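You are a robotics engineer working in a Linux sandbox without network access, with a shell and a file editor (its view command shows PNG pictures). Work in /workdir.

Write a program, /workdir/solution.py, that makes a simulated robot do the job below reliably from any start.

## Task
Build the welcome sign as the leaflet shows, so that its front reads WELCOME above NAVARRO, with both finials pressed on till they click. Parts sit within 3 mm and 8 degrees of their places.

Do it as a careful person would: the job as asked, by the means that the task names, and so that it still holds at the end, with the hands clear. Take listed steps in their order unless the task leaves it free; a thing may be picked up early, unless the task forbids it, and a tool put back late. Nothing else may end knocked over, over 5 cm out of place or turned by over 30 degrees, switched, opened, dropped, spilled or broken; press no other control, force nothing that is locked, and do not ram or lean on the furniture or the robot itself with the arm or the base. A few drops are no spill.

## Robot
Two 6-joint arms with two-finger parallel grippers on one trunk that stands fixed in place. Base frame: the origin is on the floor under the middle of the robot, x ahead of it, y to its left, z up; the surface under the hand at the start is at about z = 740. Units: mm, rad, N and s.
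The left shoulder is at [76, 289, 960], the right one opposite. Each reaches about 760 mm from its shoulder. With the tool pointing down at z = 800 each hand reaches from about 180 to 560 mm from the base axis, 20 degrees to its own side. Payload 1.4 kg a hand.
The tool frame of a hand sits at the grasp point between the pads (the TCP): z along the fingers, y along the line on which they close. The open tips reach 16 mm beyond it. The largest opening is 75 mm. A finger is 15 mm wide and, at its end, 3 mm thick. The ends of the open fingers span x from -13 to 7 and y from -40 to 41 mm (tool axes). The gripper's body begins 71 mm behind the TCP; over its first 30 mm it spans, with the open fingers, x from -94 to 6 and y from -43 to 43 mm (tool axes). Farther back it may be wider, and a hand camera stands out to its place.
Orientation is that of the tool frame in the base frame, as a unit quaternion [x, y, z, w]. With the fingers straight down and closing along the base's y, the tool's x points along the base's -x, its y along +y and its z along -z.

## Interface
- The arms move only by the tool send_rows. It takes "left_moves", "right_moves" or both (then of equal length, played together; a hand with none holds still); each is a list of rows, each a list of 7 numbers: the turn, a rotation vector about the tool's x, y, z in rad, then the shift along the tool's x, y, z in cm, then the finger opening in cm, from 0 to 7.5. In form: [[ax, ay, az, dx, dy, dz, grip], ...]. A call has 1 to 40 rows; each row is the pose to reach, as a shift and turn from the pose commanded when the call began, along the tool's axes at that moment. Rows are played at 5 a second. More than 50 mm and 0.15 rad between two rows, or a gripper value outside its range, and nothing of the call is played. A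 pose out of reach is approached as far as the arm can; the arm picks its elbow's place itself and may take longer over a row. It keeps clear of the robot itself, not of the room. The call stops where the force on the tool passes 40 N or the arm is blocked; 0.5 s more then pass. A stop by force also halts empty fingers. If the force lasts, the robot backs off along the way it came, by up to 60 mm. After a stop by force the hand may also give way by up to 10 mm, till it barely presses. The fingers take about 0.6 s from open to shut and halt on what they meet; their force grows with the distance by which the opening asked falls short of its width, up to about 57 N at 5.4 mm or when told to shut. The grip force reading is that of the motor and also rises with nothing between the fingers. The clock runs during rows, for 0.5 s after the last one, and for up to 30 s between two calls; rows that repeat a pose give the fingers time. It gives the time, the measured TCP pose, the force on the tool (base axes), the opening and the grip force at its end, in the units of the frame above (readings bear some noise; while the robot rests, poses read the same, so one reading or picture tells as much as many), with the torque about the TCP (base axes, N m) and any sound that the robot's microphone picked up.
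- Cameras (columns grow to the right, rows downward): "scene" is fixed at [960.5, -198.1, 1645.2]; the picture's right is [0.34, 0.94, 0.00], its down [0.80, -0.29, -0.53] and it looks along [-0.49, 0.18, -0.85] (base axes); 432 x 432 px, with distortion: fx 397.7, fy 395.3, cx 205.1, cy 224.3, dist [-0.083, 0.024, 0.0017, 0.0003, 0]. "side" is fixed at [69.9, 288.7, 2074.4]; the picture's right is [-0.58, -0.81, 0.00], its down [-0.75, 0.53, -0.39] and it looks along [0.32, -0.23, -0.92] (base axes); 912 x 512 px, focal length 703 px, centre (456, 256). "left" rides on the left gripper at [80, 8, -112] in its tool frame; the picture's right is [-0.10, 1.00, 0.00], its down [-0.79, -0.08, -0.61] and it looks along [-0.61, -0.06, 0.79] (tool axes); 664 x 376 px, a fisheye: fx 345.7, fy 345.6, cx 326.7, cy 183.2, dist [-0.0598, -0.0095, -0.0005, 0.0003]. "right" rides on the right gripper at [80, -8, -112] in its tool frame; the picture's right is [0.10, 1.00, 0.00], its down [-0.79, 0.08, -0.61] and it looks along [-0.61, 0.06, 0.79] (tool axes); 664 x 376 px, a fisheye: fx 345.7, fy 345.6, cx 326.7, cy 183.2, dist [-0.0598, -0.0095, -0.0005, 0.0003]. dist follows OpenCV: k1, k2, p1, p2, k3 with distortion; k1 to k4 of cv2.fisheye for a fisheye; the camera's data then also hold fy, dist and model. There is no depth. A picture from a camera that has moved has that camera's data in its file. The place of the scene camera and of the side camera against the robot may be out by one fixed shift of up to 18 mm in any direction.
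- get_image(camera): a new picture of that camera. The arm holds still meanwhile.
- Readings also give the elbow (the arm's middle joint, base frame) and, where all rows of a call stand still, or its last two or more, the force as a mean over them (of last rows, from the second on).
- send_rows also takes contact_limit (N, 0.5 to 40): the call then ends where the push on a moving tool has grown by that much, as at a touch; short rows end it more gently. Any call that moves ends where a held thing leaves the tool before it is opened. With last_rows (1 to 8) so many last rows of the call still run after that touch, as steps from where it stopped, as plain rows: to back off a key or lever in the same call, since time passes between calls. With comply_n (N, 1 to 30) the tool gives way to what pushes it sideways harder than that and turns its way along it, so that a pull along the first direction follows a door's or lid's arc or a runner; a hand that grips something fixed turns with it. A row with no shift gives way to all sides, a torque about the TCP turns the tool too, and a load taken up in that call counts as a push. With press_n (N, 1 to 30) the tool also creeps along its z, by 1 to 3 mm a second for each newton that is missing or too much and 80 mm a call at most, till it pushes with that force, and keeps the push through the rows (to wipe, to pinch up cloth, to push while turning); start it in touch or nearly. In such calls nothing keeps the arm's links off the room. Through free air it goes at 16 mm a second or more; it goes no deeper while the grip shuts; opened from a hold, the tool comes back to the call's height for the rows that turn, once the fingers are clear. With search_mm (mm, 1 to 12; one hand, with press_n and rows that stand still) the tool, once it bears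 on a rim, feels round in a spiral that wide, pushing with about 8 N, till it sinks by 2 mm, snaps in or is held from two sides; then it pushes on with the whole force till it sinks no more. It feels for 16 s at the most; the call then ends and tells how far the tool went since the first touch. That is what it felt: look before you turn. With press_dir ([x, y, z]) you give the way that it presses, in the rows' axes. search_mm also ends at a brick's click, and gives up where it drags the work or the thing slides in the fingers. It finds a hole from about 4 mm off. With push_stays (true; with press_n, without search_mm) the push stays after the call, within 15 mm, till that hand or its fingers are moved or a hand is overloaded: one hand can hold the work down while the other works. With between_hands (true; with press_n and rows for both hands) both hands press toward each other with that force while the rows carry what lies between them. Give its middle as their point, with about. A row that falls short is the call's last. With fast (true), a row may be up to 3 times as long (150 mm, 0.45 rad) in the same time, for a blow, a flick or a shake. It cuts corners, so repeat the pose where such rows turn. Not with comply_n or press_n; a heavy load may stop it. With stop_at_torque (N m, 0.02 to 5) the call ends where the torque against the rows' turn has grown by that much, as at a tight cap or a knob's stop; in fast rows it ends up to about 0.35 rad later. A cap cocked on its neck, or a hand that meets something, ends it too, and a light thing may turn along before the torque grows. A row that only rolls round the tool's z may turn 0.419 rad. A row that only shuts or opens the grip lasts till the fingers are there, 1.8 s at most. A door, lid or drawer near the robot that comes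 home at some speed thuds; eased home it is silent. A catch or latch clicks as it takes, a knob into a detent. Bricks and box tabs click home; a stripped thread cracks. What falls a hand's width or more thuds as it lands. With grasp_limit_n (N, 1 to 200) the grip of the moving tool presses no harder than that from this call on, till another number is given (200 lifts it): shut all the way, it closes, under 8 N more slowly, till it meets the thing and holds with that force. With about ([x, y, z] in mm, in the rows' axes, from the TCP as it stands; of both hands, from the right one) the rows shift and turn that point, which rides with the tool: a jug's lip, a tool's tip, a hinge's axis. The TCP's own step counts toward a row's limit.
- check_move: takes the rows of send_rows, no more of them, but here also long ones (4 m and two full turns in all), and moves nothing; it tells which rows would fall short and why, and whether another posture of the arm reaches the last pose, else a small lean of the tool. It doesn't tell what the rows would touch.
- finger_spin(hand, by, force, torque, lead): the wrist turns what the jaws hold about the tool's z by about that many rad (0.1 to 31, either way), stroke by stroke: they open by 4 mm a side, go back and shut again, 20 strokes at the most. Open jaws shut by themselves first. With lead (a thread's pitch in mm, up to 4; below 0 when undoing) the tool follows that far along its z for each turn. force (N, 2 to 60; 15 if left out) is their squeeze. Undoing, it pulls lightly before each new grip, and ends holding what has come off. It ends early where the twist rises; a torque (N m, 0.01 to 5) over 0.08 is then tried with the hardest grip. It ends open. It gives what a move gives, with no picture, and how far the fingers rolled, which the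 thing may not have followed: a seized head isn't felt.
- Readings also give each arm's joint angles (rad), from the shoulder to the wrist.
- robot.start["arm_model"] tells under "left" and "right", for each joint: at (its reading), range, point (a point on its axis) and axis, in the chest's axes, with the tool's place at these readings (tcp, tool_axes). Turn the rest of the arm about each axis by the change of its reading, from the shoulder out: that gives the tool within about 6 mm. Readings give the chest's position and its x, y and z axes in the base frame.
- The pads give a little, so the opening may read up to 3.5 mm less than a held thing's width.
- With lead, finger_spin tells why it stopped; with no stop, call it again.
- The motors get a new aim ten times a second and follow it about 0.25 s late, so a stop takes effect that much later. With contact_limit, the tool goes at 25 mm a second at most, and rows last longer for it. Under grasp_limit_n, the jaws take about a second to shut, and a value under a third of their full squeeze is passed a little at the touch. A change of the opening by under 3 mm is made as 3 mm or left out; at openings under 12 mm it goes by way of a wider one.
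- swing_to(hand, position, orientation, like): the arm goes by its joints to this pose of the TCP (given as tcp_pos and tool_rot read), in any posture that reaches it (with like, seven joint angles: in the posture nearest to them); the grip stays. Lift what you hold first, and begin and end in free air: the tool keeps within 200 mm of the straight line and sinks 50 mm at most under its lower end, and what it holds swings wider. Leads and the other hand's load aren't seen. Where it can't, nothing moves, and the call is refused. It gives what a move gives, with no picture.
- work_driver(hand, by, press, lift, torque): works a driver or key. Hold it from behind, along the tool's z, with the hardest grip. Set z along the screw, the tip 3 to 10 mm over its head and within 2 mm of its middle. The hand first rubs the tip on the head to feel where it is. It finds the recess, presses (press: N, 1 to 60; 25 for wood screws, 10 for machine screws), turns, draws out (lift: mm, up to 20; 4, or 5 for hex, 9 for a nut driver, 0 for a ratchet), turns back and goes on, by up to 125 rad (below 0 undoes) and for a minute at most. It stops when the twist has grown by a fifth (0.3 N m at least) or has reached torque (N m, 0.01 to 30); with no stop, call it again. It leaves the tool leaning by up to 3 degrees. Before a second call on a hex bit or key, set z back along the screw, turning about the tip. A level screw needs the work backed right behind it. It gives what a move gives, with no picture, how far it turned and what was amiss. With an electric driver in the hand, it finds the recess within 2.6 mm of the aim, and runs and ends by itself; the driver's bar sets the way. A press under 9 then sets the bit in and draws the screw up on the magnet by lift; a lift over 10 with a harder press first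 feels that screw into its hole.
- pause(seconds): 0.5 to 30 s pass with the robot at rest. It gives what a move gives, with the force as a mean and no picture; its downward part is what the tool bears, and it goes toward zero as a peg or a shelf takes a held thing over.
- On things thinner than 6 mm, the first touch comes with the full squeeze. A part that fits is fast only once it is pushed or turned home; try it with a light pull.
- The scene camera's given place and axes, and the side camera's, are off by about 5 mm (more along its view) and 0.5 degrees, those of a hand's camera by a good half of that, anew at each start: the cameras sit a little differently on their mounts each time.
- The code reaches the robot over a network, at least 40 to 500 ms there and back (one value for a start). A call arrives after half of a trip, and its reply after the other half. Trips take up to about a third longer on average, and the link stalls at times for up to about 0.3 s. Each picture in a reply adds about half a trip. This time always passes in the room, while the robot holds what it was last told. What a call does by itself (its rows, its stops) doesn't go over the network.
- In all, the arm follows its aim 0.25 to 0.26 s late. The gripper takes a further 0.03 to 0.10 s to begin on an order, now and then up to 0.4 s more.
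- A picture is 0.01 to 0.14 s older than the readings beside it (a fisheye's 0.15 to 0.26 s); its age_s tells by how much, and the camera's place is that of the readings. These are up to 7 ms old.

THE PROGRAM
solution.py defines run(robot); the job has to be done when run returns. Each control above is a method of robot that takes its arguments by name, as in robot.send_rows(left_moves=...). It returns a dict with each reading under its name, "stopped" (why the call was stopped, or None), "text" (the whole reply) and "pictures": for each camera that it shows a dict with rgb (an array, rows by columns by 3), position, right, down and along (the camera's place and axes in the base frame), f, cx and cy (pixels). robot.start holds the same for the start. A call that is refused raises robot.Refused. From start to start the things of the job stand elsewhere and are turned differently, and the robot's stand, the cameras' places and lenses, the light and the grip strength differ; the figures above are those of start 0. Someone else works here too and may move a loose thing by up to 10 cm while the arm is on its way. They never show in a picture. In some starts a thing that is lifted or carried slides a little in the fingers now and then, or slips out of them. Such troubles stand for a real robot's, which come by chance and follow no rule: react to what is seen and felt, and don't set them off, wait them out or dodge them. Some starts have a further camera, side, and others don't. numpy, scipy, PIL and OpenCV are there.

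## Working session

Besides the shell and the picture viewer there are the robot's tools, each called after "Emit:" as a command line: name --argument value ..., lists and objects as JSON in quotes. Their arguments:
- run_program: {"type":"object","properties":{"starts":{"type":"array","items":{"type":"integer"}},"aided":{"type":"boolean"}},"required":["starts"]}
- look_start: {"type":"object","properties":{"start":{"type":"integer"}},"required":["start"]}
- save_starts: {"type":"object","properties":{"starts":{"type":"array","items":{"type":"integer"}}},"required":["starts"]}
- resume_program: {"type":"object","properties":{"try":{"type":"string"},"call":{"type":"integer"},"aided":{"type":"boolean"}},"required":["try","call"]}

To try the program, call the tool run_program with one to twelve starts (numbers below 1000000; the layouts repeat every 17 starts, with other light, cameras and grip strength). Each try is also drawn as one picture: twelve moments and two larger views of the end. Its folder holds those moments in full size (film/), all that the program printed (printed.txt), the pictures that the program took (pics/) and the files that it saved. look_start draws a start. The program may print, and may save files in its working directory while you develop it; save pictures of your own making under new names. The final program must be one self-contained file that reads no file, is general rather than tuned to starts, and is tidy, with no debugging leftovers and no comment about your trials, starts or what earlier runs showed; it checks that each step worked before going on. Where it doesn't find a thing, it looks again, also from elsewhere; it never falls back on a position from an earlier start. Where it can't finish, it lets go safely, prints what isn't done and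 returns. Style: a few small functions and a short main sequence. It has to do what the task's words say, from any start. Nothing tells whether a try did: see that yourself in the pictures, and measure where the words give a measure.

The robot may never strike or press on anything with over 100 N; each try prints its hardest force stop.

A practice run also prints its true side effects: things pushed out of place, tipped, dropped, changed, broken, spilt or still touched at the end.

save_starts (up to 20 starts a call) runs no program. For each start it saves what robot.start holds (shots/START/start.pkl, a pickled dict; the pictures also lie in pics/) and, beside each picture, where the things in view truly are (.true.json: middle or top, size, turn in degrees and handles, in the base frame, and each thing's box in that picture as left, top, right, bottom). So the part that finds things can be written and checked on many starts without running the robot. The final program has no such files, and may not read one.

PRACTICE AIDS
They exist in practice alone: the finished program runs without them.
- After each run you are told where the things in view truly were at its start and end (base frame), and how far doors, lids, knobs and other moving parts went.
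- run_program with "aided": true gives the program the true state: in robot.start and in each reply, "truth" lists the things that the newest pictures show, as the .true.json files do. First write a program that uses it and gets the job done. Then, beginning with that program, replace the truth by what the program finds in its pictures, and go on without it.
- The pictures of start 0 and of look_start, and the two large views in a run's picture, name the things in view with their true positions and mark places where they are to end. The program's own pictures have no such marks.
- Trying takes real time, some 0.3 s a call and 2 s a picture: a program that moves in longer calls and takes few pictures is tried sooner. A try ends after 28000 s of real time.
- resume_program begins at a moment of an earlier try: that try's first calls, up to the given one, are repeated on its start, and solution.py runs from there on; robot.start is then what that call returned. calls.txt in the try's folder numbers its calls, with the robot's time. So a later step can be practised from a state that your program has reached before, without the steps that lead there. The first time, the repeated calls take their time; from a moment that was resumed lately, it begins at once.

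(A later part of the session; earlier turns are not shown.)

```bash
cd /workdir; cat src/80_main.py src/60_plan.py
```

```text
# ---------------------------------------------------------------- the job

PATIENCE = 20  # so many steps may go wrong before the job is given up


def draw_base_near(scene):
    """Takes one step toward having the base within easy reach; False if there is none to take."""
    passed = base_move(scene)
    for part in in_the_way(scene, passed):
        route = route_aside(scene, part, passed)
        if route:
            relocate(scene, route)
            return True
    route = Route(scene, scene.base, passed[-1].pose) if passed and not in_the_way(scene, passed) else None
    if route:
        draw_base(scene, route)
    return bool(route)


def sits_at(part, seat):
    """Whether a loose part has come to sit in this seat."""
    misses = [step_of(inv(seat) @ part.pose @ turned) for turned in part.shape.turns]
    return any(np.linalg.norm(miss[:2]) < 6 and abs(miss[2]) < 4 and np.linalg.norm(miss[3:]) < 10 for miss in misses)


def advance(scene):
    """Makes the next move of the assembly."""
    if len(steps_left(scene)) == len(STEPS) and draw_base_near(scene):
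        return
    for finial in scene.all(FINIAL):
        if finial.host and not finial.pressed:
            return press_home(scene, finial)
    if not steps_left(scene):
        return inspect(scene)
    shape, letter, host, local = steps_left(scene)[0]
    host = scene.all(host)[0]
    loose = sorted((part for part in scene.all(shape) if part.letter == letter and not part.host), key=lambda part: -part.middle[1])
    for part in loose:
        if sits_at(part, host.pose @ local):
            return part.put(host.pose @ local, host)
    route = route_to(scene, loose, host.pose @ local)
    if not route:
        return make_room(scene, loose[0])
    if not route.arrives:
        return relocate(scene, route)
    view = pick_up(scene, route)
    check_hold(scene, route.arm, view)
    if shape is BLOCK and not reads_right(view, route.part):
        raise Trouble(f"the block in the hand is no {letter}")
    seat(scene, route.arm, host, local, inv(host.pose @ local) @ route.end)


def make_room(scene, part):
    """Moves a neighbour away from a part that no hand can take; if that cannot be, the part is looked for anew."""
    loose = [other for other in scene.others(part, scene.base) if not other.host and other.shape is not HOLDER]
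    gaps = {other: distances(apply(part.pose, part.shape.points), other).min() for other in loose}
    for other in sorted((other for other in loose if gaps[other] < 60), key=gaps.get):
        route = route_aside(scene, other, [Part(BASE, level(part.pose, TABLE))])
        if route:
            return relocate(scene, route)
    scene.forget(part)
    raise Trouble(f"no hand can bring the {part} to its place")


def inspect(scene):
    """Checks from the front that each letter stands in its slot and reads right. One that is wedged is pressed down."""
    for host, y in ((scene.base, -ROW_Y), (scene.all(RAIL)[0], 0)):
        middle = apply(host.pose, [0, y, 15])
        arm = scene.nearer_arm(middle)
        goals = [looking_at(arm, middle, heading(scene.base.pose) + 90, lean, DICE.uniform(220, 250)) for lean in range(25, 50, 5)]
        arm.grip = OPEN
        travel(scene, arm, next((goal for goal in goals if arm.leeway(goal) > 5), goals[-1]))
        view = arm.look()
        for block in (block for block in scene.all(BLOCK) if block.host is host):
            miss = check_seat(scene, view, block, 3 if block.pressed else 6)
            if (miss[2] > 1.2 or abs(miss[4]) > 2.5) and not block.pressed:
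                return press_down(scene, block, np.clip(-3 * miss[4], -9, 9))
            if not reads_right(view, block, scene.others(block)):
                raise Stuck(f"the {block} does not read right")
    scene.finished = True


def free_hands(scene):
    """Frees the hands after a step that went wrong. A part that is still gripped is set down on the table."""
    for arm in scene.arms:
        if arm.held is scene.base:
            arm.held = scene.base.put(scene.base.pose)
        if arm.held and arm.opening < EMPTY:
            scene.forget(arm.held)
        if arm.held:
            arm.move(shift(z=30) @ arm.goal, 12)
            put_down(scene, arm, place_for_held(scene, arm))
        if arm.grip == 0 or scene.room_for_hand(arm, arm.goal, arm.opening) < 10:
            open_and_rise(arm)


def park(scene):
    """Empties both hands and takes them away from the sign."""
    free_hands(scene)
    for arm in scene.arms:
        travel(scene, arm, arm.rest)
        arm.anchor()


def assemble(scene):
    """Works through the steps. After one that went wrong, the arms are parked and the base is located anew."""
    troubles, shaken = 0, False
    while not scene.finished:
        try:
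            if shaken:
                park(scene)
                locate_base(scene, look_at(scene, scene.nearer_arm(scene.base.middle), [scene.base.middle]))
            shaken = False
            survey(scene)
            advance(scene)
            scene.tried.clear()
        except Trouble as trouble:
            log("TROUBLE", trouble)
            troubles, shaken = troubles + 1, True
            if troubles > PATIENCE:
                raise Stuck(trouble) from trouble


def clear_away(scene):
    for _ in range(3):
        with contextlib.suppress(Trouble):
            return park(scene)


def run(robot):
    arms = [Arm(robot, "left", 1), Arm(robot, "right", -1)]
    try:
        scene = Scene(arms, calibrate(arms))
    except Trouble as trouble:
        return print(f"The sign is not begun: {trouble}.")
    try:
        assemble(scene)
        print("The sign is built.")
    except Stuck as reason:
        left = [f"{shape.name} {letter}".strip() for shape, letter, _, _ in steps_left(scene)]
        print(f"The sign is not done: {reason}. Still to be put in: {', '.join(left) or 'nothing'}.")
    finally:
        clear_away(scene)
# ---------------------------------------------------------------- choosing an arm, a hold and a way

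PAD, FINGERTIP = np.array([-3.0, 0.0, 9.0]), np.array([6.5, 0.0, 16.0])


class Hold:
    """A way to grip a part: the pose of the pads on it, and how wide it is there.

    Only a hold that is final suits the part's place in the sign.
    """

    def __init__(self, pads, width, cost, final=False):
        self.grip = pads @ shift(*-PAD)
        self.width, self.opening, self.cost, self.final = width, width + 16, cost, final


def holds_around(z, reach, axes, width, cost=2):
    """Holds from all round the y axes of these turns, with the pads drawn toward the hand."""
    facings = [axis @ turn(y=lean) for axis in axes for lean in np.arange(0, 360, 7.5)]
    return [Hold(shift(*[0, 0, z] - np.clip(1.6 * facing[:3, 2], -1, 1) * reach) @ facing, width, cost) for facing in facings]


def slot_pinch(y, lean):
    """The hold on what lies between two slots, with a fingertip's corner as deep in each as it goes."""
    slope = np.tan(np.radians(lean))
    depth = SLOT[1] / (slope + 1 / slope)
    corner = aim((0, y - SLOT[1] / 2 + depth * slope, -depth), 90, lean)
    return Hold(corner @ shift(*PAD - FINGERTIP), 2 * PITCH - SLOT[0], abs(lean - 30) / 10, lean < 51)


HOLDS = {
    BLOCK: [Hold(aim((0, 0, 40), 90, lean), 32, abs(lean - 25) / 10 + 12 * (lean > 35), True) for lean in range(15, 46, 5)]
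    + [hold for axes, width in (([turn(z=90), turn(z=-90)], 32), ([turn(), turn(z=180)], 16), ([FORWARD, BACKWARD], 46))
       for hold in holds_around(23, (10, 5, 17), axes, width)],
    POST: [Hold(aim((0, 0, 58), 90, lean), 24, abs(lean - 19) / 4 + 25 * (lean > 25), True) for lean in range(15, 36, 5)]
    + holds_around(58, (3, 3, 8), [turn()], 24)
    + [Hold(aim((0, 0, 103), yaw, lean), 10, 3) for yaw in range(0, 90, 15) for lean in range(10, 140, 10)],
    FINIAL: [Hold(aim((0, 0, BALL_Z), 90, lean), 24, abs(lean - 20) / 5, True) for lean in range(10, 36, 5)]
    + holds_around(BALL_Z, 0, [turn()], 24) + holds_around(BALL_Z, 0, [turn(x=-25), turn(x=25)], 24, 4)
    + holds_around(18.5, 0, [FORWARD, BACKWARD], 37, 6)[::48],
    RAIL: [slot_pinch(0, lean) for lean in (25, 30, 35, 40, 45, 52)] + [Hold(aim((0, 0, -8), 0, lean), 32, 3) for lean in range(-10, 41, 10)]
    + [Hold(shift(z=-11) @ side @ aim((0, 0, 10), 0, lean), 22, 3) for side in (FORWARD, BACKWARD) for lean in range(-10, 41, 10)],
    BASE: [slot_pinch(-ROW_Y, lean) for lean in range(25, 51, 5)]}


def hover_over(shape, where, tool):
    """The pose short of a grip from which the camera sees the part, with the fingers clear above it."""
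    back = tool @ shift(z=-15)
    tips = apply(back, [FINGERTIP, (-11, 0, 16)])[:, 2].min()
    return shift(z=max(apply(where, shape.points)[:, 2].max() + 14 - tips, 15)) @ back


def clears_table(arm, tools, opening):
    """Which of the tool poses point downward, with the hand and its camera above the table."""
    corners = np.vstack([hand_corners(opening), apply(arm.mount, CAMERA_CORNERS)])
    return (tools[..., 2, 2] < -0.2) & ((tools[..., 2, :3] @ corners.T).min(-1) + tools[..., 2, 3] > TABLE)


def free_places(scene, part, keep_clear=()):
    """Poses on the table where the part would rest with room around it."""
    shape, rail = part.shape, part.shape is RAIL
    free = np.uint8((scene.from_edge > (8 if rail else 25)) & (scene.from_leaflet > 20))
    for other in [*scene.others(part), *keep_clear]:
        outline = (apply(other.pose, other.shape.points)[:, :2] - [MAP_X[0], MAP_Y[0]]) / CELL
        cv2.fillConvexPoly(free, cv2.convexHull(np.int32(outline.round())), 0)
    room = depth_in(free > 0)
    lying = [turn(x=86), turn(x=-86)] if shape is FINIAL else [FORWARD, BACKWARD] + [SIDEWAYS, inv(SIDEWAYS)] * (shape is BLOCK)
    facings = [np.eye(4)] + lying * bool(tilt(part.pose) > 45)
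    spine = np.c_[np.linspace(-160, 160, 17) * rail, np.zeros((17, 2))]
    x, y, yaw = DICE.uniform((230, -480, -np.pi), (620, 480, np.pi), (40000 if rail else 8000, 3)).T
    if rail:  # there is mostly a strip of room in front of the base
        x[::10], y[::10], _ = apply(scene.base.pose, DICE.uniform((-120, -220, 0), (120, -80, 0), (4000, 3))).T
        yaw[::10] = np.radians(DICE.normal(heading(scene.base.pose), 5, 4000))
    along = np.stack([x[:, None] + spine[:, 0] * np.cos(yaw)[:, None], y[:, None] + spine[:, 0] * np.sin(yaw)[:, None]], -1)
    roomy = np.flatnonzero(on_map(room, along).min(1) > (27 if rail else 42 if len(facings) == 1 else 70))
    return [shift(x[i], y[i], TABLE) @ turn(z=np.degrees(yaw[i])) @ resting(shape, facings[i % len(facings)])
            for i in roomy[:1600 * min(len(facings), 3) // len(shape.turns)]]


class Route:
    """The cheapest chain of grips that takes a part to its target, by way of places on the table.

    Without a target, any of the places will do. arm, hold, start and end tell the first move.
    """

    def __init__(self, scene, part, target=None, places=(), tolls=0.0):
        self.scene, self.part, self.aimed = scene, part, target is not None
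        self.poses = np.array([part.pose, *places] + [target] * self.aimed)[:, None] @ part.shape.turns
        self.options = list(itertools.product(scene.arms, HOLDS[part.shape]))
        self.tolls = np.zeros(len(self.poses))
        self.tolls[1:1 + len(places)] = tolls
        self.costs = np.stack([self.reach_costs(arm, hold) for arm, hold in self.options], -1)
        self.total, checked = np.inf, set()
        while len(checked) < 1000:
            total, chain = self.cheapest()
            if total == np.inf:
                return
            if checked.issuperset(chain):
                self.total, self.arrives = total, len(chain) == 2
                self.arm, self.hold = self.options[chain[0][2]]
                self.start, self.end = (self.poses[entry[:2]] for entry in chain[:2])
                return
            for entry in set(chain) - checked:
                checked.add(entry)
                self.costs[entry] += self.room_cost(*entry)
            self.costs[tuple(zip(*checked))] -= 0.03  # in time, what is known to work wins over what might

    def __bool__(self):
        return bool(self.total < np.inf)

    def reach_costs(self, arm, hold):
        """What this arm and hold cost at each pose, going by the joints and the table alone."""
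        tools = self.poses @ hold.grip
        costs = np.full(tools.shape[:2], np.inf, np.float32)
        usable = clears_table(arm, tools, hold.opening)
        if self.aimed:  # the sign's ends are too far off for the other hand to work at
            usable[-1] &= hold.final and (self.part.shape in (BLOCK, RAIL, BASE) or arm is self.scene.nearer_arm(self.poses[-1, 0, :3, 3]))
        leeway = arm.leeway(tools[usable])
        cost = hold.cost + 3 * self.scene.tried.count((arm, hold))
        costs[usable] = np.where(leeway > 1, cost + 5 * ramp(leeway, 22, 1) ** 2, np.inf)
        return costs

    def room_cost(self, place, variant, option):
        (arm, hold), where = self.options[option], self.poses[place, variant]
        tool = where @ hold.grip
        hover = hover_over(self.part.shape, where, tool)
        if self.aimed and place == len(self.poses) - 1:
            clear = self.scene.room_for_hand(arm, tool, hold.width, [self.part, self.scene.base, *self.scene.all(RAIL)]) > -3
            return 0 if clear and arm.leeway(np.array([tool, shift(z=20) @ tool])).min() > 8 else np.inf
        room = min(self.scene.room_for_hand(arm, blend(tool, hover, t), hold.opening, [self.part]) for t in (0, 0.5, 1))
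        return 6 * ramp(room, 12, 2) if room > 2 and arm.leeway(hover) > -3 else np.inf

    def cheapest(self):
        """The cost of the cheapest way, and the (place, variant, option) of each pick and each put on it."""
        costs = self.costs.min(1)
        totals, trail, chains = np.r_[0, np.full(len(costs) - 1, np.inf)], [], []
        for _ in range(6 if self.aimed and len(costs) > 2 else 1):
            picks = totals[:, None] + costs
            puts = picks.min(0) + costs + 15 + self.tolls[:, None]
            trail.append((picks.argmin(0), puts.argmin(1)))
            totals = np.r_[np.inf, puts.min(1)[1:]]
            place, chain = len(costs) - 1 if self.aimed else totals.argmin(), []
            total = totals[place]
            for sources, options in trail[::-1]:
                option = options[place]
                chain = [(p, self.costs[p, :, option].argmin(), option) for p in (sources[option], place)] + chain
                place = sources[option]
            chains.append((total, chain))
        return min(chains, key=lambda found: found[0])


def route_to(scene, parts, target):
    """The first of these parts that can go straight to the target with ease, else the cheapest way of any."""
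    for part in parts:
        route = Route(scene, part, target)
        if route.total < 36:
            return route
    routes = []
    for part in parts:
        places = free_places(scene, part)
        routes.append(Route(scene, part, target, places, [np.linalg.norm(p[:2, 3] - part.middle[:2]) / 200 for p in places]))
    return min(routes, key=lambda route: route.total)


def route_aside(scene, part, keep_clear):
    """The way to a handy free place that is clear of these parts."""
    places = free_places(scene, part, keep_clear)
    handy = np.array([350, 0] if part.shape is RAIL else [420, np.sign(part.middle[1]) * 330])
    tolls = [np.linalg.norm(p[:2, 3] - handy) / 40 + np.abs(np.cos(np.radians(heading(p)))) * 4 for p in places]
    return Route(scene, part, None, places, tolls)


def room_to_set_down(scene, arm, where):
    """The least of the joints' leeway and the hand's room, with the held part at this pose."""
    tool = where @ inv(arm.held.local)
    return min(arm.leeway(tool), scene.room_for_hand(arm, tool, arm.opening + 14))


def place_for_held(scene, arm):
    """The nearest free place where the hand can set its part down: as it is held or, failing that, as it was taken."""
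    part = arm.held
    for part.local in (part.local, inv(arm.hold.grip)):
        places = (np.array(free_places(scene, part))[:, None] @ part.shape.turns).reshape(-1, 4, 4)
        tools = places @ inv(part.local)
        far = np.linalg.norm(places[:, :2, 3] - part.middle[:2], axis=1) + 200 * ramp(arm.leeway(tools), 25, 3)
        usable = np.flatnonzero(clears_table(arm, tools, arm.opening + 14) & (arm.leeway(tools) > 3))
        for where in places[usable[np.argsort(far[usable])[:300]]]:
            if room_to_set_down(scene, arm, where) > 3:
                return where
    raise Trouble(f"there is no place to put the {part} down")


def base_move(scene):
    """Where to draw the base so that both hands reach all of it, and the poses it passes; None if it lies well."""
    start, best = scene.base.pose, (np.inf, None)
    fixed = scene.all(HOLDER) + scene.all(POST)
    goals = [shift(x, y, TABLE + 26) @ turn(z=yaw) for x in range(440, 530, 20) for y in range(-60, 101, 20) for yaw in (-100, -90, -80)]
    for goal in [start] + goals:
        cost = max(goal[0, 3] - 450, 0) * 1.5 + abs(goal[1, 3]) * 0.4 + abs(heading(goal) + 90) + 55 * (goal is not start)
        if cost < best[0] and on_map(scene.from_edge, apply(goal, BASE.points)).min() > 20:
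            passed = [Part(BASE, blend(start, goal, share)) for share in np.linspace(0.1, 1, 8)] if goal is not start else []
            cost += sum(1000 if part in fixed else 25 for part in in_the_way(scene, passed))
            best = min(best, (cost, passed), key=lambda option: option[0])
    return best[1]


def in_the_way(scene, passed):
    return [part for part in scene.others(scene.base) if any(
        distances(apply(part.pose, part.shape.points), ghost).min() < min(7, distances(apply(part.pose, part.shape.points), scene.base).min() - 1)
        for ghost in passed)]
```

```bash
cd /workdir; cat src/40_arm.py src/50_scene.py
```

```text
# ---------------------------------------------------------------- the arms

OPEN, EMPTY = 75.0, 6.0
STIFFNESS = np.array([80, 80, 80, 10, 10, 10])  # N m for each rad by which a joint is commanded past where it stands
STICTION = np.array([0.4, 0.55, -0.55, 1, 1, 1])  # degrees of shaking that free the joints of their friction
ERROR_DOUBT = np.array([0.7, 1, 1.5, 2.5, 2, 2] + [0.4, 0.4] + [10, 6, 4] + [1, 1, 1, 0.4, 0.4, 0.4])
NO_FORCE = np.zeros(3)


def camera_of(picture):
    axes = np.array([picture["right"], picture["down"], picture["along"]]).T
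    return pose(Rotation.from_matrix(axes).as_matrix(), picture["position"])


def from_robot(tools, mount):
    """The room that the hand and its camera have to the robot's stand and shoulders."""
    x, y, z = np.moveaxis([(tools @ spot)[..., :3, 3] for spot in (mount, shift(-44, 0, -80))], -1, 0)
    camera, gripper = np.hypot(np.maximum(x - 160, 0), np.maximum(z - 843, 0))
    return np.min([camera - 30, gripper - 98, np.hypot(x[0] - 60, np.abs(y[0]) - 300) - 110, tools[..., 0, 3] - 192], axis=0)


def eased(count):
    share = np.arange(1, count + 1) / count
    return share * share * (3 - 2 * share)


def row_count(start, goal, pace):
    step = step_of(inv(start) @ goal)
    return int(1.5 * max(np.linalg.norm(step[:3]) / pace, np.linalg.norm(step[3:]) / min(pace / 2, 7))) + 1


class Arm:
    """One arm with its camera. All its poses are true ones, corrected by the calibration."""

    def __init__(self, robot, name, side):
        self.robot, self.name, self.side = robot, name, side
        self.error, self.droop, self.strain, self.heard = np.zeros(len(ERROR_DOUBT)), np.zeros(6), 0, ""
        self.note(robot.start)
        picture = robot.start["pictures"][name]
        self.given_mount = self.mount = inv(self.read) @ camera_of(picture)
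        self.table = table_colour(picture["rgb"])
        self.command, self.goal, self.grip = self.read, self.pose, OPEN
        self.held, self.hold, self.width = None, None, 0.0
        self.rest = aim((280, 420 * side, 955), 0, 5)

    def note(self, reply):
        self.reply = reply
        self.read = pose(Rotation.from_quat(reply[self.name + "_tool_rot"]).as_matrix(), reply[self.name + "_tcp_pos"])
        self.pose = self.corrected(self.read, self.error)
        self.opening = reply[self.name + "_gripper_width"]
        self.heard += str(reply.get("heard", ""))

    @staticmethod
    def joint_error(q, error):
        """Offsets of the joints and their sag under the arm's weight."""
        return error[:6] + [0, error[6] * np.sin(np.radians(q[1])), 0, error[7] * np.sin(np.radians(q[1:4].sum())), 0, 0]

    def corrected(self, read, error):
        q = inverse(self.side, read)
        true = forward(self.side, q + self.joint_error(q, error)) @ inv(forward(self.side, q)) @ read
        return shift(*error[8:11]) @ true @ nudge(error[11:])

    def true_joints(self, goals):
        return inverse(self.side, shift(*-self.error[8:11]) @ goals @ inv(nudge(self.error[11:])))

    def joints(self, goal):
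        """The joints' readings with the tool at the goal, or as near as they allow."""
        q = self.true_joints(goal)
        return np.clip(q - self.joint_error(q, self.error), JOINT_LOW - 1.5, JOINT_HIGH + 1.5)

    def tool_at(self, q):
        return self.corrected(forward(self.side, q), self.error)

    def from_robot(self, q):
        """The room to the robot's body at these joint readings, both as it is read and as it truly is."""
        true = shift(*self.error[8:11]) @ forward(self.side, q + self.error[:6])
        return np.minimum(from_robot(forward(self.side, q), self.given_mount), from_robot(true, self.mount) + 5)

    def leeway(self, goals):
        """Degrees that the nearest joint has left to its limit; below 0 a goal is out of reach or too near the robot."""
        q = self.true_joints(goals) - self.error[:6]
        return np.minimum(np.minimum(q - JOINT_LOW, JOINT_HIGH - q).min(-1), self.from_robot(q) - 2)

    def give(self, q, force, lever=NO_FORCE):
        """Degrees by which the soft joints give when the tool pushes with a force (N) at a lever from the TCP."""
        here = forward(self.side, q)
        moves = [forward(self.side, q + np.degrees(1e-4) * joint) @ inv(here) for joint in np.eye(6)]
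        point = here[:3, 3] + lever
        return np.degrees([(apply(move, point) - point) @ force / 0.1 for move in moves] / STIFFNESS)

    def call(self, control, **arguments):
        try:
            return getattr(self.robot, control)(**arguments)
        except self.robot.Refused as refusal:
            self.goal = self.corrected(self.command, self.error)
            raise Trouble(f"{control} was refused: {refusal}") from refusal

    def look(self):
        picture = self.call("get_image", camera=self.name)["pictures"][self.name]
        read = camera_of(picture) @ inv(self.given_mount)
        view = View(picture, self.corrected(read, self.error) @ self.mount, self.table, self.mount, self.opening)
        view.read, self.read, self.pose = read, read, view.tool
        return view

    def anchor(self):
        """Commands the arm outright, in free air, since rows count from the last commanded pose."""
        self.note(self.call("swing_to", hand=self.name, position=self.command[:3, 3].tolist(),
                            orientation=Rotation.from_matrix(self.command[:3, :3]).as_quat().tolist()))

    def play(self, angles):
        """Plays joint angles, one set a row."""
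        if self.from_robot(np.array(angles)).min() < min(self.from_robot(inverse(self.side, self.read)) - 6, -8):
            self.goal = self.corrected(self.command, self.error)
            raise Trouble(f"the {self.name} hand would come too near the robot")
        self.strain = 0
        commands = in_small_steps(self.command, [forward(self.side, q + self.droop) for q in angles])
        for first in range(0, len(commands), 40):
            steps = [step_of(inv(self.command) @ command) for command in commands[first:first + 40]]
            rows = [[*np.radians(s[3:]).tolist(), *(s[:3] / 10).tolist(), float(self.grip) / 10] for s in steps]
            self.note(self.call("send_rows", **{self.name + "_moves": rows}))
            self.command = commands[first:first + 40][-1]
            if self.reply["stopped"] or "out of reach" in self.reply["text"]:
                short, self.command = np.linalg.norm((self.command - self.read)[:3, 3]), self.read
                if self.reply["stopped"] or short > 12:
                    self.goal = self.pose
                    raise Trouble(self.reply["stopped"] or f"the {self.name} arm fell short of its goal")
        if self.held and self.opening < self.width - 4:
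            self.width = self.opening
            raise Trouble(f"the {self.held} has slipped")

    def move(self, goal, pace=40.0):
        """Moves the tool along a straight line, by about pace mm a row at most."""
        angles = [self.joints(blend(self.goal, goal, share)) for share in eased(row_count(self.goal, goal, pace))]
        self.goal = goal
        self.play(angles + angles[-1:])

    def feel(self, *steps, lever=NO_FORCE, shake=0.7, calm=10):
        """Goes through steps of (goal, force, rows), shaking the joints so that friction bends neither way nor force."""
        angles, start, strain = [], self.goal, self.strain
        for goal, force, count in steps:
            give = self.give(self.joints(goal), force, lever)
            angles += [self.joints(blend(start, goal, t)) + strain + (give - strain) * t for t in np.arange(1, count + 1) / count]
            start, strain = goal, give
        sizes = np.r_[np.full(len(angles), shake), np.linspace(shake, 0, calm + 1)]
        angles, self.goal = angles + angles[-1:] * (calm + 1), start
        self.play([q + STICTION * size * (-1) ** (i // 2) for i, (q, size) in enumerate(zip(angles, sizes))])
        self.strain = strain

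    def settle(self, goal):
        """Brings the tool to a goal in free air as exactly as can be, and learns how far the arm droops there."""
        for _ in range(3):
            self.feel((goal, NO_FORCE, row_count(self.goal, goal, 12)))
            log("   settled", goal[:3, 3] - self.pose[:3, 3], self.droop)
            miss = np.linalg.norm(goal[:3, 3] - self.pose[:3, 3])
            if miss > 16:
                self.droop, self.goal = np.zeros(6), self.pose
                raise Trouble(f"the {self.name} hand is held up")
            self.droop = np.clip(self.droop + 0.65 * (self.joints(goal) - inverse(self.side, self.read)), -2.5, 2.5)
            if miss < 2.5:
                return

        self.grip = opening
        self.play([self.joints(self.goal)] * 4)


def in_small_steps(start, commands):
    """The commands with rows put in wherever a step would be too long for one."""
    rows = []
    for command in commands:
        step = step_of(inv(start) @ command)
        count = int(max(np.linalg.norm(step[:3]) / 48, np.linalg.norm(step[3:]) / 8)) + 1
        rows += [blend(start, command, (i + 1) / count) for i in range(count)]
        start = command
    return rows
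# ---------------------------------------------------------------- the scene

ROWS = "NAVARRO", "WELCOME"


def row(word, host, y):
    return [(BLOCK, letter, host, shift(PITCH * (i - 3), y, -SLOT_DEPTH)) for i, letter in enumerate(word)]


STEPS = (  # in the leaflet's order: the part, its letter, what it goes into, and where
    row(ROWS[0], BASE, -ROW_Y) + [(POST, "", BASE, shift(x, ROW_Y, -TENON)) for x in (POST_X, -POST_X)]
    + [(RAIL, "", BASE, shift(0, ROW_Y, SHOULDER - TENON + 22))] + [(FINIAL, "", RAIL, shift(x)) for x in (-POST_X, POST_X)]
    + row(ROWS[1], RAIL, 0))


def steps_left(scene):
    return [(shape, letter, host, local) for shape, letter, host, local in STEPS if not any(
        part.host and part.host.shape is host and np.linalg.norm(part.local[:3, 3] - local[:3, 3]) < 10
        for part in scene.all(shape) if part.host not in scene.arms)]


@functools.lru_cache(maxsize=None)
def hand_points(opening):
    """Points on the fingers, the gripper's body and the wrist, in the tool frame."""
    z, back, thick = np.array(FINGER[::-1]).T
    rings = [(x, side * (opening / 2 + y), at) for at in (16, 8, 0, -8, -16, -26, -38, -50, -62)
             for x in np.linspace(min(np.interp(at, z, back), -11), 6.5, 4)
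             for y in (0, np.interp(at, z, thick)) for side in (-1, 1)]
    return np.vstack([rings, skin(np.array([-44, 0, -110]), np.array([53, 50, 41]), 18), skin(np.array([-44, 0, -185]), np.full(3, 33), 22)])


def hand_corners(opening):
    """The fingertips, and the gripper's body with some room to spare."""
    return np.vstack([skin([-2, 0, 16], np.array([9, opening / 2 + 2, 0]), 99), skin([-44, 0, -110], np.array([56, 53, 44]), 199)])


CAMERA_POINTS, CAMERA_CORNERS = (skin([0, 2, -9], np.array([20, 19, 16]), gap) for gap in (12, 99))


def on_map(chart, points):
    """A map's values under the points."""
    return chart[np.clip(np.int32((points[..., 1] - MAP_Y[0]) / CELL), 0, len(MAP_Y) - 1),
                 np.clip(np.int32((points[..., 0] - MAP_X[0]) / CELL), 0, len(MAP_X) - 1)]


def depth_in(mask):
    """How far each place lies inside the mask, in mm; below 0 outside it."""
    inside, outside = (cv2.distanceTransform(np.uint8(m), cv2.DIST_L2, 5) for m in (mask, ~mask))
    return np.clip(inside - outside, -200, 200) * CELL


class Scene:
    """The arms, the table and the parts on it."""

    def __init__(self, arms, base):
        self.arms, self.base = arms, Part(BASE, base)
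        self.parts, self.last_seen, self.tried, self.finished = [self.base], None, [], False
        self.from_edge = self.from_leaflet = self.area = None

    def chart(self, views):
        """Maps the table's top, and the leaflet that stands on it."""
        green = cv2.morphologyEx(np.uint8(column_map(views, GREEN, [0]) > 0.5), cv2.MORPH_OPEN, np.ones((5, 5)))
        outline = max(cv2.findContours(green, cv2.RETR_EXTERNAL, cv2.CHAIN_APPROX_SIMPLE)[0], key=cv2.contourArea)
        table = cv2.fillConvexPoly(np.zeros_like(green), cv2.convexHull(outline), 1) > 0
        paper = table & (green == 0) & (cv2.blur(column_map(views, WHITE, [0]), (31, 31)) > 0.33)
        self.from_edge = depth_in(table)
        self.from_leaflet = -depth_in((green == 0) & (depth_in(depth_in(paper) > 35) > -52))
        reach = np.min([from_point((60, 300 * arm_side)) for arm_side in (-1, 1)], axis=0)
        self.area = np.float32((self.from_edge > 14) & (self.from_leaflet > 12) & (reach < 800) & (np.abs(MAP_Y) < 620)[:, None])

    def nearer_arm(self, point):
        return self.arms[int(point[1] < 0)]

    def all(self, shape):
        return [part for part in self.parts if part.shape is shape]

    def others(self, *parts):
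        return [part for part in self.parts if part not in parts]

    def riders(self, host, *left_out):
        """The parts that sit in the base or in the rail, but for the rail itself. The posts sit in both."""
        return [part for part in self.others(*self.all(RAIL), *left_out)
                if part.host is host or (part.shape is POST and part.host is host.host is self.base)]

    def floors(self, area):
        """The heights above the table at which a loose part may lie, each with its share of an area."""
        decks = [self.base] + [rail for rail in self.all(RAIL) if rail.host]
        tops = [(deck.pose[2, 3] - TABLE, distances(plane(shift(z=deck.middle[2]), MAP_X, MAP_Y), deck)) for deck in decks]
        return [(0, area * (tops[0][1] > -10))] + [(floor, area * (beyond < 12)) for floor, beyond in tops]

    def incomplete(self):
        return [shape.name for shape in STOCK if shape is not HOLDER and lacking(self.parts, shape)]

    def empty_seats(self):
        return [(shape, host.pose @ local) for shape, _, kind, local in steps_left(self) for host in self.all(kind)]

    def name_letters(self):
        """Shares out the sign's letters among the blocks so that their scores agree best."""
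        blocks, letters = self.all(BLOCK), "".join(ROWS)
        scores = [[block.scores[list(GLYPHS).index(letter)] for letter in letters] for block in blocks]
        for block, letter in zip(*linear_sum_assignment(np.reshape(scores, (-1, len(letters))), maximize=True)):
            blocks[block].letter = letters[letter]

    def forget(self, part):
        log("lost", part, part.pose)
        self.last_seen = part.middle
        if part.host in self.arms:
            part.host.held = None
        for other in self.parts:
            if other.host is part:
                other.put(other.pose)
        self.parts.remove(part)

    def review(self, view, *sighted):
        """Forgets the loose parts that are gone from their places."""
        for part in self.others(self.base, *sighted):
            if not part.host and cover(view, part.shape.solids[0], part.pose, self.others(part)) < 0.3:
                self.forget(part)

    def room(self, points, ignore=()):
        """How far the nearest of the points is from the table, the leaflet and the parts."""
        height = points[:, 2] - TABLE
        room = height.min() + 4
        if self.from_leaflet is not None:
            room = min(room, (on_map(self.from_leaflet, points) + 0.25 * height).min())
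        low, high = points.min(0) - 30, points.max(0) + 30
        for part in self.others(*ignore):
            reach = np.linalg.norm(part.shape.solids[0].half) + 40
            if (low - reach < part.middle).all() and (part.middle < high + reach).all():
                room = min(room, distances(points, part).min())
        return room

    def room_for_hand(self, arm, tool, opening, ignore=()):
        points = np.vstack([hand_points(round(opening)), apply(arm.mount, CAMERA_POINTS)])
        if arm.held:
            points, ignore = np.vstack([points, apply(arm.held.local, arm.held.shape.points)]), (*ignore, arm.held)
        return self.room(apply(tool, points), ignore)


def sight(scene, view, part, doubt, riders=(), axes=np.eye(3), guesses=(), sure=0.88):
    """Corrects a part's pose from a view of it and of its riders; False if the view does not show it there.

    Unless the fit is sure, the further guesses are tried too, and one that is clearly better is taken.
    """
    shape, others = together(part, riders), scene.others(part, *riders)
    near, far = (Fit([view], shape, part.pose, np.multiply(doubt, times), others, axes) for times in (1, 2.5))
    best = far if far.share > near.share + 0.07 else near
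    if not best.good(sure, 18):
        fits = (Fit([view], shape, guess, np.multiply(doubt, 2), others, axes) for guess in guesses)
        better = [fit for fit in fits if fit.good(max(best.share + 0.05, 0.6 if riders else 0.68), 18) and fit.met > 1.1 * best.met]
        best = max(better, key=lambda fit: fit.met, default=best)
    log("   sight", part, step_of(inv(part.pose) @ best.pose), best.share, best.count)
    seen = best.good(shape.least - 0.1, 18)
    if seen:
        part.put(best.pose, part.host)
    return seen


def slots_off(part):
    """The poses of a part with slots that differ from the known one by whole slots, and so look much like it."""
    return [part.pose @ shift(PITCH * i) for i in (-3, -2, -1, 1, 2, 3) if part.shape.holes]


def way_over(arm, goal, height):
    """Joint angles, row by row, that take the tool up to a height, across, and down to the goal."""
    stops = [arm.goal, *(shift(z=max(height - M[2, 3], 0)) @ M for M in (arm.goal, goal)), goal]
    corners = np.array([arm.joints(stop) for stop in stops])
    lengths = [max(np.linalg.norm(a[:3, 3] - b[:3, 3]) / pace, np.abs(qa - qb).max() / 7) + 1e-3
               for a, b, qa, qb, pace in zip(stops, stops[1:], corners, corners[1:], (25, 42, 25))]
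    along = eased(int(1.5 * sum(lengths)) + 1) * sum(lengths)
    return np.array([np.interp(along, np.cumsum([0] + lengths), joint) for joint in corners.T]).T


def travel(scene, arm, goal):
    """Takes the hand to a pose by the lowest way that clears everything, with the other hand at rest."""
    for other in scene.arms:
        if other is not arm and goal is not arm.rest and other.goal is not other.rest:
            travel(scene, other, other.rest)
    opening = arm.opening if arm.held else max(arm.opening, arm.grip)
    ends = [(M[:3, 3], scene.room_for_hand(arm, M, opening) - 3) for M in (arm.goal, goal)]
    best = (-np.inf, None)
    for height in np.arange(min(arm.goal[2, 3], goal[2, 3]), 1060, 25):
        angles = way_over(arm, goal, height)
        tools = [arm.tool_at(q) for q in np.vstack([angles, (angles[1:] + angles[:-1]) / 2])]
        spare = min(scene.room_for_hand(arm, tool, opening)
                    - min(20, *(room + 0.4 * np.linalg.norm(tool[:3, 3] - end) for end, room in ends)) for tool in tools)
        spare = min(spare, 3 * (arm.from_robot(angles).min() - min(arm.from_robot(angles[[0, -1]]).min() - 1, 8)))
        best = max(best, (spare, angles), key=lambda option: option[0])
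        if spare >= 0:
            break
    arm.goal = goal
    arm.play([*best[1], best[1][-1]])


def bearing(arm, point):
    """The direction of a point from the arm's shoulder, in degrees."""
    return np.degrees(np.arctan2(point[1] - 300 * arm.side, point[0] - 60))


def outlook(scene, arm, point, swerve, height):
    """A tool pose from which the camera looks down on a point as steeply as it can, or None."""
    yaw = bearing(arm, point) + swerve
    for outward, rise, lean in itertools.product((0, 30, 60, 100), (0, 35, 70), range(-22, 45, 4)):
        near, far = (looking_at(arm, point + [outward, 0, 0], yaw, lean, distance) for distance in (0, 1))
        goal = near + (far - near) * (height + rise - near[2, 3]) / (far - near)[2, 3]
        if arm.leeway(goal) > 5 and scene.room_for_hand(arm, goal, OPEN) > 20:
            return goal


def look_at(scene, arm, points, swerves=(0,)):
    """Views of these points, each from these sides, with the fingers wide open unless they hold something."""
    views, arm.grip = [], 0 if arm.held else OPEN
    for point, swerve in itertools.product(points, swerves):
        goal = outlook(scene, arm, point, swerve, max(TABLE + 175, point[2] + 110))
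        if goal is not None:
            travel(scene, arm, goal)
            views.append(arm.look())
    return views


def look_everywhere(scene, scatter):
    grid = np.array([(350, -190), (350, -50), (330, 130), (210, 110), (210, -50), (210, -190), (20, -120)])
    views = []
    for arm in scene.arms:
        points = np.c_[(grid + DICE.uniform(-scatter, scatter, grid.shape)) * [-arm.side, 1], np.full(len(grid), -16)]
        views += look_at(scene, arm, apply(scene.base.pose, points), [DICE.uniform(-scatter, scatter) / 2])
    return views


def look_around(scene, point):
    points = np.array([(0, 0, 0), (-50, 80, 0), (70, 0, 0), (-50, -80, 0)]) + [*point[:2], TABLE + 10]
    return look_at(scene, scene.nearer_arm(point), points)


def locate_base(scene, views):
    """Corrects the base's pose from the best view of it, even if it has gone far."""
    base = scene.base
    for view in best_views(views, BASE, base.pose)[:3]:
        if sight(scene, view, base, (5, 5, 2, 0.4, 0.4, 2), scene.riders(base), guesses=slots_off(base) + base_spots(view)):
            return base.put(level(base.pose, TABLE + 26))


def look_into(scene, spot, swerve):
    """Looks closely at a place where a part may be: standing, fallen or propped up, on the table, on the sign or in its seat.

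    The loose parts around it may have been knocked, and are made sure of first.
    """
    log("stray", spot)
    views = look_at(scene, scene.nearer_arm(spot), [spot], np.array([-30, 0, 30]) + swerve)
    for part in scene.parts[1:]:
        if not part.host and np.linalg.norm(part.middle - spot) < 110 and len(best_views(views, part.shape, part.pose)) > 1:
            fits = fits_near(views, part.shape, part.pose, FLAT, scene.others(part))[1]
            part.put(fits[0].pose) if fits else scene.forget(part)
    groups = [(shape, [where]) for shape, where in scene.empty_seats() if np.linalg.norm((where[:3, 3] - spot)[:2]) < 150]
    for floor, area in scene.floors(scene.area * (from_point(spot) < 170)):
        if (area * (from_point(spot) < 60)).any():
            groups += guesses_for(views, scene.parts, area, STANDING + FALLEN, floor)
    seen = [part for doubt in (FLAT, PROPPED) for part in sightings(views, scene.parts, groups, doubt)]
    admit(scene.parts, sorted(seen, key=lambda part: -part.support))


def survey(scene):
    """Looks for the parts whose places are not known, until all are found. One that got lost is looked at closely."""
    for attempt in range(5):
        if not scene.incomplete():
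            break
        lost, swerve = scene.last_seen is not None, DICE.uniform(-10, 10) * attempt
        views = look_around(scene, scene.last_seen) if lost and attempt == 0 else look_everywhere(scene, 15 * attempt)
        if scene.area is None:
            scene.chart(views)
        locate_base(scene, views)
        for view in views:
            scene.review(view)
        area = scene.area.copy()
        admit(scene.parts, sightings(views, scene.parts, guesses_for(views, scene.parts, area, LARGE if lost else STANDING), UPRIGHT))
        for _ in range(6):
            spot = stray(views, scene.parts, scene.floors(area))
            if spot is not None:
                look_into(scene, spot, swerve)
                area[from_point(spot) < 45] = 0
        if lost and scene.incomplete():
            look_into(scene, scene.last_seen, swerve)
    if scene.incomplete():
        raise Stuck("could not find every " + " and ".join(scene.incomplete()))
    scene.name_letters()
```

```bash
cd /workdir; for s in 63 66 69; do echo == $s; grep -n -B14 -A6 TROUBLE runs/040_start$s/log.txt | cut -c1-200 | head -120; done
```

```text
== 63
408-[440 1107s]    sight letter L [ 0.54  0.21 -0.06  0.61  0.09  0.04] 1.00 52
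409-[440 1107s]    sits letter L [ 0.54  0.21 -0.06  0.61  0.09  0.04]
410-[440 1107s] == advance 4
411-[440 1107s] take letter C left [582.1 206.2 739.7]/-72.4/0.3 lean 25.25 final True
412-[443 1120s]    settled [-0.18 -1.04 -0.53] [-0.01 -0.14 -0.24  0.02 -0.17  0.01]
413-[444 1120s]    sight letter C [ 0.37 -0.93 -1.21  0.13  0.16 -0.99] 0.90 58
414-[445 1124s]    at grip [ 2.43  0.1   1.51 -0.21  0.2   0.39]
415-[446 1126s]    gripped 31.30 [ 1.61  1.34  1.89 -0.24  0.2   0.28]
416-[448 1128s]    sight letter C [-0.37  1.12 -0.04 -0.08  0.07 -0.01] 0.79 48
417-[448 1128s]    reads letter C C 0.62
418-[450 1136s]    sight letter C [-0.25 -1.06 -0.57 -1.59  0.28 -0.1 ] 0.78 49
419-[450 1136s]    sight rail [ 1.08  6.09  1.62 -3.01 -0.35  0.1 ] 0.74 573
420-[450 1136s]    miss [-7.87 -5.56 24.4   3.19  1.04  0.2 ]
421-[451 1140s]    settled [  1.93  -1.44 -23.41] [-0.1  -0.04 -0.35  0.11 -0.08 -0.13]
422:[451 1140s] TROUBLE the left hand is held up
423-[454 1148s]    sight letter C [ 0.11  1.17  0.17  1.03  0.07 -0.04] 0.85 48
424-[455 1152s]    settled [ 0.84 -1.42  3.55] [0. 0. 0. 0. 0. 0.]
425-[456 1155s]    settled [-0.61  0.47 -1.58] [-0.04 -0.21 -0.21  0.22  0.02  0.02]
426-[457 1158s]    sunk 0.22
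427-[466 1176s]    sight base [-1.61 -3.29 -4.36  2.85  0.25  0.28] 0.75 455
428-[466 1176s] == advance 4
== 66
133-[163 352s]    miss [-0.93  0.78  7.45 -0.2   0.1   0.23]
134-[164 356s]    settled [ 0.4  -0.92  0.39] [ 0.01 -0.08  0.13 -0.32  0.09 -0.18]
135-[165 356s]    sight letter A [ 0.   -0.1   0.02 -0.03 -0.02 -0.07] 0.96 49
136-[165 356s]    sight base [ 0.08 -0.06  0.81  0.18  0.13 -0.04] 0.75 484
137-[165 356s]    miss [-1.2  -0.36 -0.39  0.02  0.14  0.37]
138-[166 365s]    seated? [ 4.68  0.73  8.38  0.01 -0.74  0.26]
139-[169 369s]    sight letter A [ 0.   -0.06  0.03  0.04 -0.04 -0.02] 0.85 48
140-[169 369s]    sight base [0.01 0.16 0.79 0.17 0.17 0.02] 0.77 498
141-[169 369s]    miss [-0.41  1.25  7.63 -0.25 -0.06 -0.03]
142-[170 374s]    settled [0.05 0.38 0.59] [-0.08 -0.12  0.08 -0.14  0.06 -0.  ]
143-[171 374s]    sight letter A [ 0.04 -0.05  0.    0.   -0.05 -0.05] 0.92 50
144-[171 374s]    sight base [ 1.23  0.51  0.75  0.19  0.16 -0.18] 0.78 479
145-[171 374s]    miss [-0.96 -0.97 -0.5  -0.17  0.22  0.11]
146-[172 383s]    seated? [ 5.66 -1.26  8.61 -0.45 -1.08  0.29]
147:[173 385s] TROUBLE the letter A does not go into its place
148-[176 391s]    sight letter A [ 0.13  0.1   0.14 -0.02  0.03 -0.06] 0.73 48
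149-[177 395s]    settled [ 0.21  0.86 -0.32] [ 0.03 -0.12 -0.03 -0.02 -0.14 -0.07]
150-[178 398s]    sunk 1.38
151-[187 416s]    sight base [-0.66 -0.42 -0.98 -0.   -0.08  0.34] 0.86 419
152-[187 416s] == advance 16
153-[187 416s] take letter A right [548.1 -20.5 739.9]/-96.3/0.0 lean 30.00 final True
--
484-[499 1238s]    sight letter O [ 0.1   0.5  -0.26  0.04  0.06 -0.02] 0.93 46
485-[499 1238s]    sight rail [-0.67 -1.81  0.23  0.53  0.11  0.09] 0.64 650
486-[499 1238s]    miss [-0.07  0.49  0.02  0.15  0.25 -0.  ]
487-[500 1247s]    seated? [ 1.04  0.39 -2.08 -0.05 -0.16  0.06]
488-[504 1253s]    sight rail [-0.3  -0.81  0.23  0.88 -0.02  0.11] 0.78 581
489-[504 1253s]    sight letter O [ 0.52  0.28 -0.26  0.62  0.12  0.19] 0.96 52
490-[504 1253s]    sits letter O [ 0.52  0.28 -0.26  0.62  0.12  0.19]
491-[504 1253s] == advance 2
492-[504 1253s] take letter M left [471.2 181.3 739.8]/-62.1/0.2 lean 29.96 final False
493-[507 1268s]    settled [1.04 0.97 0.51] [-0.04 -0.24  0.53 -0.39 -0.11  0.06]
494-[508 1268s]    sight letter M [ 8.34 -1.23 -2.94  0.28 -0.28  0.47] 0.89 65
495-[509 1271s]    at grip [11.58 -5.5   5.32  0.72  2.4  -0.73]
496-[509 1271s]    gripped 32.20 [11.58 -5.5   5.32  0.72  2.4  -0.73]
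497-[509 1271s] lost letter M [474.  173.4 736.9]/-61.7/0.5
498:[509 1271s] TROUBLE the fingers did not close on the letter M
499-[516 1285s]    sight base [ 2.21 -1.26  0.84 -0.58  0.04  0.28] 0.74 472
500-[525 1302s]    sight base [-1.71 -3.19 -4.69  0.02  0.35 -0.69] 0.73 695
501-[525 1302s] stray [480. 174. 751.]
502-[531 1313s]    seen letter [473.6 175.6 738.9]/-62.3/1.4 0.83
503-[531 1313s]    seen letter [474.7 175.9 736.8]/-62.4/1.4 0.71
504-[531 1313s] found letter [473.6 175.6 738.9]/-62.3/1.4 0.83
== 69
449-[474 1068s]    sight letter C [ 0.75  0.17 -0.39  0.72  0.24 -0.21] 1.00 52
450-[474 1068s]    sits letter C [ 0.75  0.17 -0.39  0.72  0.24 -0.21]
451-[474 1068s] == advance 3
452-[474 1068s] take letter O right [ 461.2 -371.4  739.8]/-102.7/0.2 lean 25.13 final True
453-[477 1079s]    settled [-0.8   1.48  1.06] [ 0.05 -0.06  0.1  -0.27 -0.22 -0.08]
454-[478 1079s]    sight letter O [-0.95  2.09 -1.52  1.14 -0.05  1.02] 0.86 70
455-[479 1082s]    at grip [ 1.41 -0.17  1.19 -0.06  0.28 -0.06]
456-[480 1084s]    gripped 31.10 [ 1.69 -0.14  1.04 -0.05  0.39 -0.06]
457-[482 1086s]    sight letter O [ 0.36  0.33 -0.17  0.4  -0.29  0.1 ] 0.82 49
458-[482 1086s]    reads letter O O 0.63
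459-[484 1092s]    sight letter O [ 0.09 -1.34 -0.14 -3.02  0.02 -0.02] 0.94 48
460-[484 1092s]    sight rail [ 2.46  1.45 -0.16 -0.68 -0.07 -0.17] 0.75 526
461-[484 1092s]    miss [-8.89  7.95 23.69  0.36  0.91 -0.04]
462-[485 1096s]    settled [ -9.78  -5.97 -23.75] [ 0.07 -0.21  0.1  -0.01 -0.02  0.1 ]
463:[485 1096s] TROUBLE the right hand is held up
464-[488 1100s]    sight letter O [-0.  0.  0.  0.  0. -0.] 0.00 0
465-[489 1103s]    sunk 11.70
466-[490 1106s]    sunk 6.34
467-[491 1109s]    sunk 0.62
468-[494 1114s] lost letter O [ 567.3 -130.9  739.9]/-101.5/0.0
469-[500 1125s]    sight base [ 0.07 -2.67 -0.57  0.41 -0.2  -0.  ] 0.82 523
--
472-[516 1155s] stray [ 578. -132.  751.]
473-[523 1171s] stray [656. 388. 751.]
474-[530 1186s] stray [558. 438. 751.]
475-[536 1196s] stray [598. 394. 751.]
476-[542 1206s] stray [640. 292. 751.]
477-[548 1216s] stray [ 567.27 -130.92  762.9 ]
478-[555 1230s]    seen letter [ 567.5 -132.4  739.3]/-102.8/0.7 0.66
479-[555 1230s]    seen letter [ 568.7 -130.8  737. ]/-102.5/0.7 0.56
480-[555 1230s] found letter [ 567.5 -132.4  739.3]/-102.8/0.7 0.66
481-[555 1230s] == advance 3
482-[555 1230s] take letter O right [ 567.5 -132.4  739.3]/-102.8/0.7 lean 20.58 final True
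483-[557 1242s]    settled [0.72 0.01 2.19] [0. 0. 0. 0. 0. 0.]
484-[558 1242s]    sight letter O [ 0. -0.  0. -0. -0. -0.] 0.00 0
485-[558 1242s] lost letter O [ 567.5 -132.4  739.3]/-102.8/0.7
486:[558 1242s] TROUBLE the letter O is not where it was
487-[564 1252s]    sight base [-1.63  2.24 -0.59 -0.09 -0.27 -0.34] 0.83 533
488-[573 1268s]    sight base [ 1.99 -2.2  -2.92 -0.17 -0.25  0.32] 0.81 490
489-[573 1268s] stray [622. 346. 751.]
490-[580 1282s] stray [ 576. -134.  751.]
491-[587 1298s]    seen letter [ 568.2 -131.8  739.5]/-102.0/0.6 0.66
492-[587 1298s]    seen letter [ 568.8 -131.   738.2]/-101.6/0.7 0.54
493-[587 1298s] found letter [ 568.2 -131.8  739.5]/-102.0/0.6 0.66
494-[587 1298s] == advance 3
495-[587 1298s] take letter O right [ 568.2 -131.8  739.5]/-102.0/0.6 lean 25.50 final True
496-[589 1310s]    settled [ 0.13  0.51 -0.11] [-0.01 -0.11 -0.11  0.09 -0.01  0.  ]
497-[590 1310s]    sight letter O [ 0.  0.  0.  0. -0.  0.] 0.00 0
498-[590 1310s] lost letter O [ 568.2 -131.8  739.5]/-102.0/0.6
499:[590 1310s] TROUBLE the letter O is not where it was
500-[596 1321s]    sight base [-1.84  1.69 -0.38 -0.16 -0.33 -0.32] 0.84 534
501-[605 1337s]    sight base [ 1.67 -1.69 -2.07 -0.18 -0.22  0.35] 0.83 492
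502-[605 1337s] stray [622. 346. 751.]
503-[612 1351s] stray [ 570. -136.  751.]
504-[619 1366s]    seen letter [ 567.1 -132.5  739.8]/-104.5/0.6 0.68
505-[619 1366s]    seen letter [ 567.  -132.4  740.3]/-104.0/1.4 0.56
506-[619 1366s] found letter [ 567.1 -132.5  739.8]/-104.5/0.6 0.68
507-[619 1366s] == advance 3
508-[619 1366s] take letter O right [ 567.1 -132.5  739.8]/-104.5/0.6 lean 20.36 final True
509-[621 1380s]    settled [ 0.18 -0.5   0.33] [ 0.01 -0.03 -0.25  0.18  0.02 -0.  ]
510-[622 1380s]    sight letter O [-0.  0.  0.  0.  0. -0.] 0.00 0
511-[622 1380s] lost letter O [ 567.1 -132.5  739.8]/-104.5/0.6
512:[622 1380s] TROUBLE the letter O is not where it was
513-[628 1391s]    sight base [-1.62  1.63 -0.53 -0.15 -0.27 -0.37] 0.83 531
514-[637 1407s]    sight base [ 1.42 -1.84 -2.41 -0.19 -0.28  0.42] 0.83 494
515-[637 1407s] stray [622. 344. 751.]
516-[644 1421s] stray [ 576. -134.  751.]
517-[651 1437s]    seen letter [ 568.3 -132.1  739.2]/-102.3/0.8 0.68
518-[651 1437s]    seen letter [ 568.9 -131.2  737.8]/-102.1/0.9 0.56
519-[651 1437s] found letter [ 568.3 -132.1  739.2]/-102.3/0.8 0.68
520-[651 1437s] == advance 3
521-[651 1437s] take letter O right [ 568.3 -132.1  739.2]/-102.3/0.8 lean 25.24 final True
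522-[653 1449s]    settled [0.76 0.18 0.2 ] [-0.05 -0.12 -0.12  0.09  0.07 -0.01]
523-[654 1449s]    sight letter O [-0.  0.  0. -0.  0.  0.] 0.00 0
524-[654 1449s] lost letter O [ 568.3 -132.1  739.2]/-102.3/0.8
525:[654 1449s] TROUBLE the letter O is not where it was
526-[660 1460s]    sight base [-1.36  1.85 -0.41 -0.1  -0.28 -0.42] 0.81 530
527-[669 1476s]    sight base [ 1.53 -1.45 -1.98 -0.17 -0.2   0.35] 0.82 482
528-[669 1476s] stray [622. 346. 751.]
529-[676 1489s] stray [ 576. -134.  751.]
530-[683 1505s] stray [658. 388. 751.]
531-[690 1520s] stray [598. 396. 751.]
532-[696 1530s] stray [558. 442. 751.]
533-[702 1540s] stray [432. 202. 751.]
534-[708 1550s] stray [ 568.16 -132.43  762.25]
535-[715 1565s]    seen letter [ 567.3 -132.4  739.7]/-103.4/0.9 0.69
536-[715 1565s]    seen letter [ 567.8 -132.3  739.7]/-102.9/1.7 0.58
537-[715 1565s] found letter [ 567.3 -132.4  739.7]/-103.4/0.9 0.69
538-[715 1565s] == advance 3
539-[715 1565s] take letter O right [ 567.3 -132.4  739.7]/-103.4/0.9 lean 20.52 final True
540-[717 1577s]    settled [-0.2   0.82  0.06] [-0.04 -0.12 -0.12 -0.05  0.07 -0.17]
541-[718 1577s]    sight letter O [-0.  0.  0.  0.  0.  0.] 0.00 0
542-[718 1577s] lost letter O [ 567.3 -132.4  739.7]/-103.4/0.9
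543:[718 1577s] TROUBLE the letter O is not where it was
544-[724 1588s]    sight base [-1.3   1.55 -0.4  -0.15 -0.34 -0.35] 0.83 530
545-[733 1604s]    sight base [ 1.52 -1.77 -2.   -0.17 -0.26  0.34] 0.80 490
546-[733 1604s] stray [622. 346. 751.]
547-[740 1618s] stray [ 578. -134.  751.]
548-[747 1634s]    seen letter [ 567.3 -132.4  739.8]/-102.7/0.5 0.70
549-[747 1634s]    seen letter [ 567.6 -132.3  739.7]/-102.7/0.8 0.59
```

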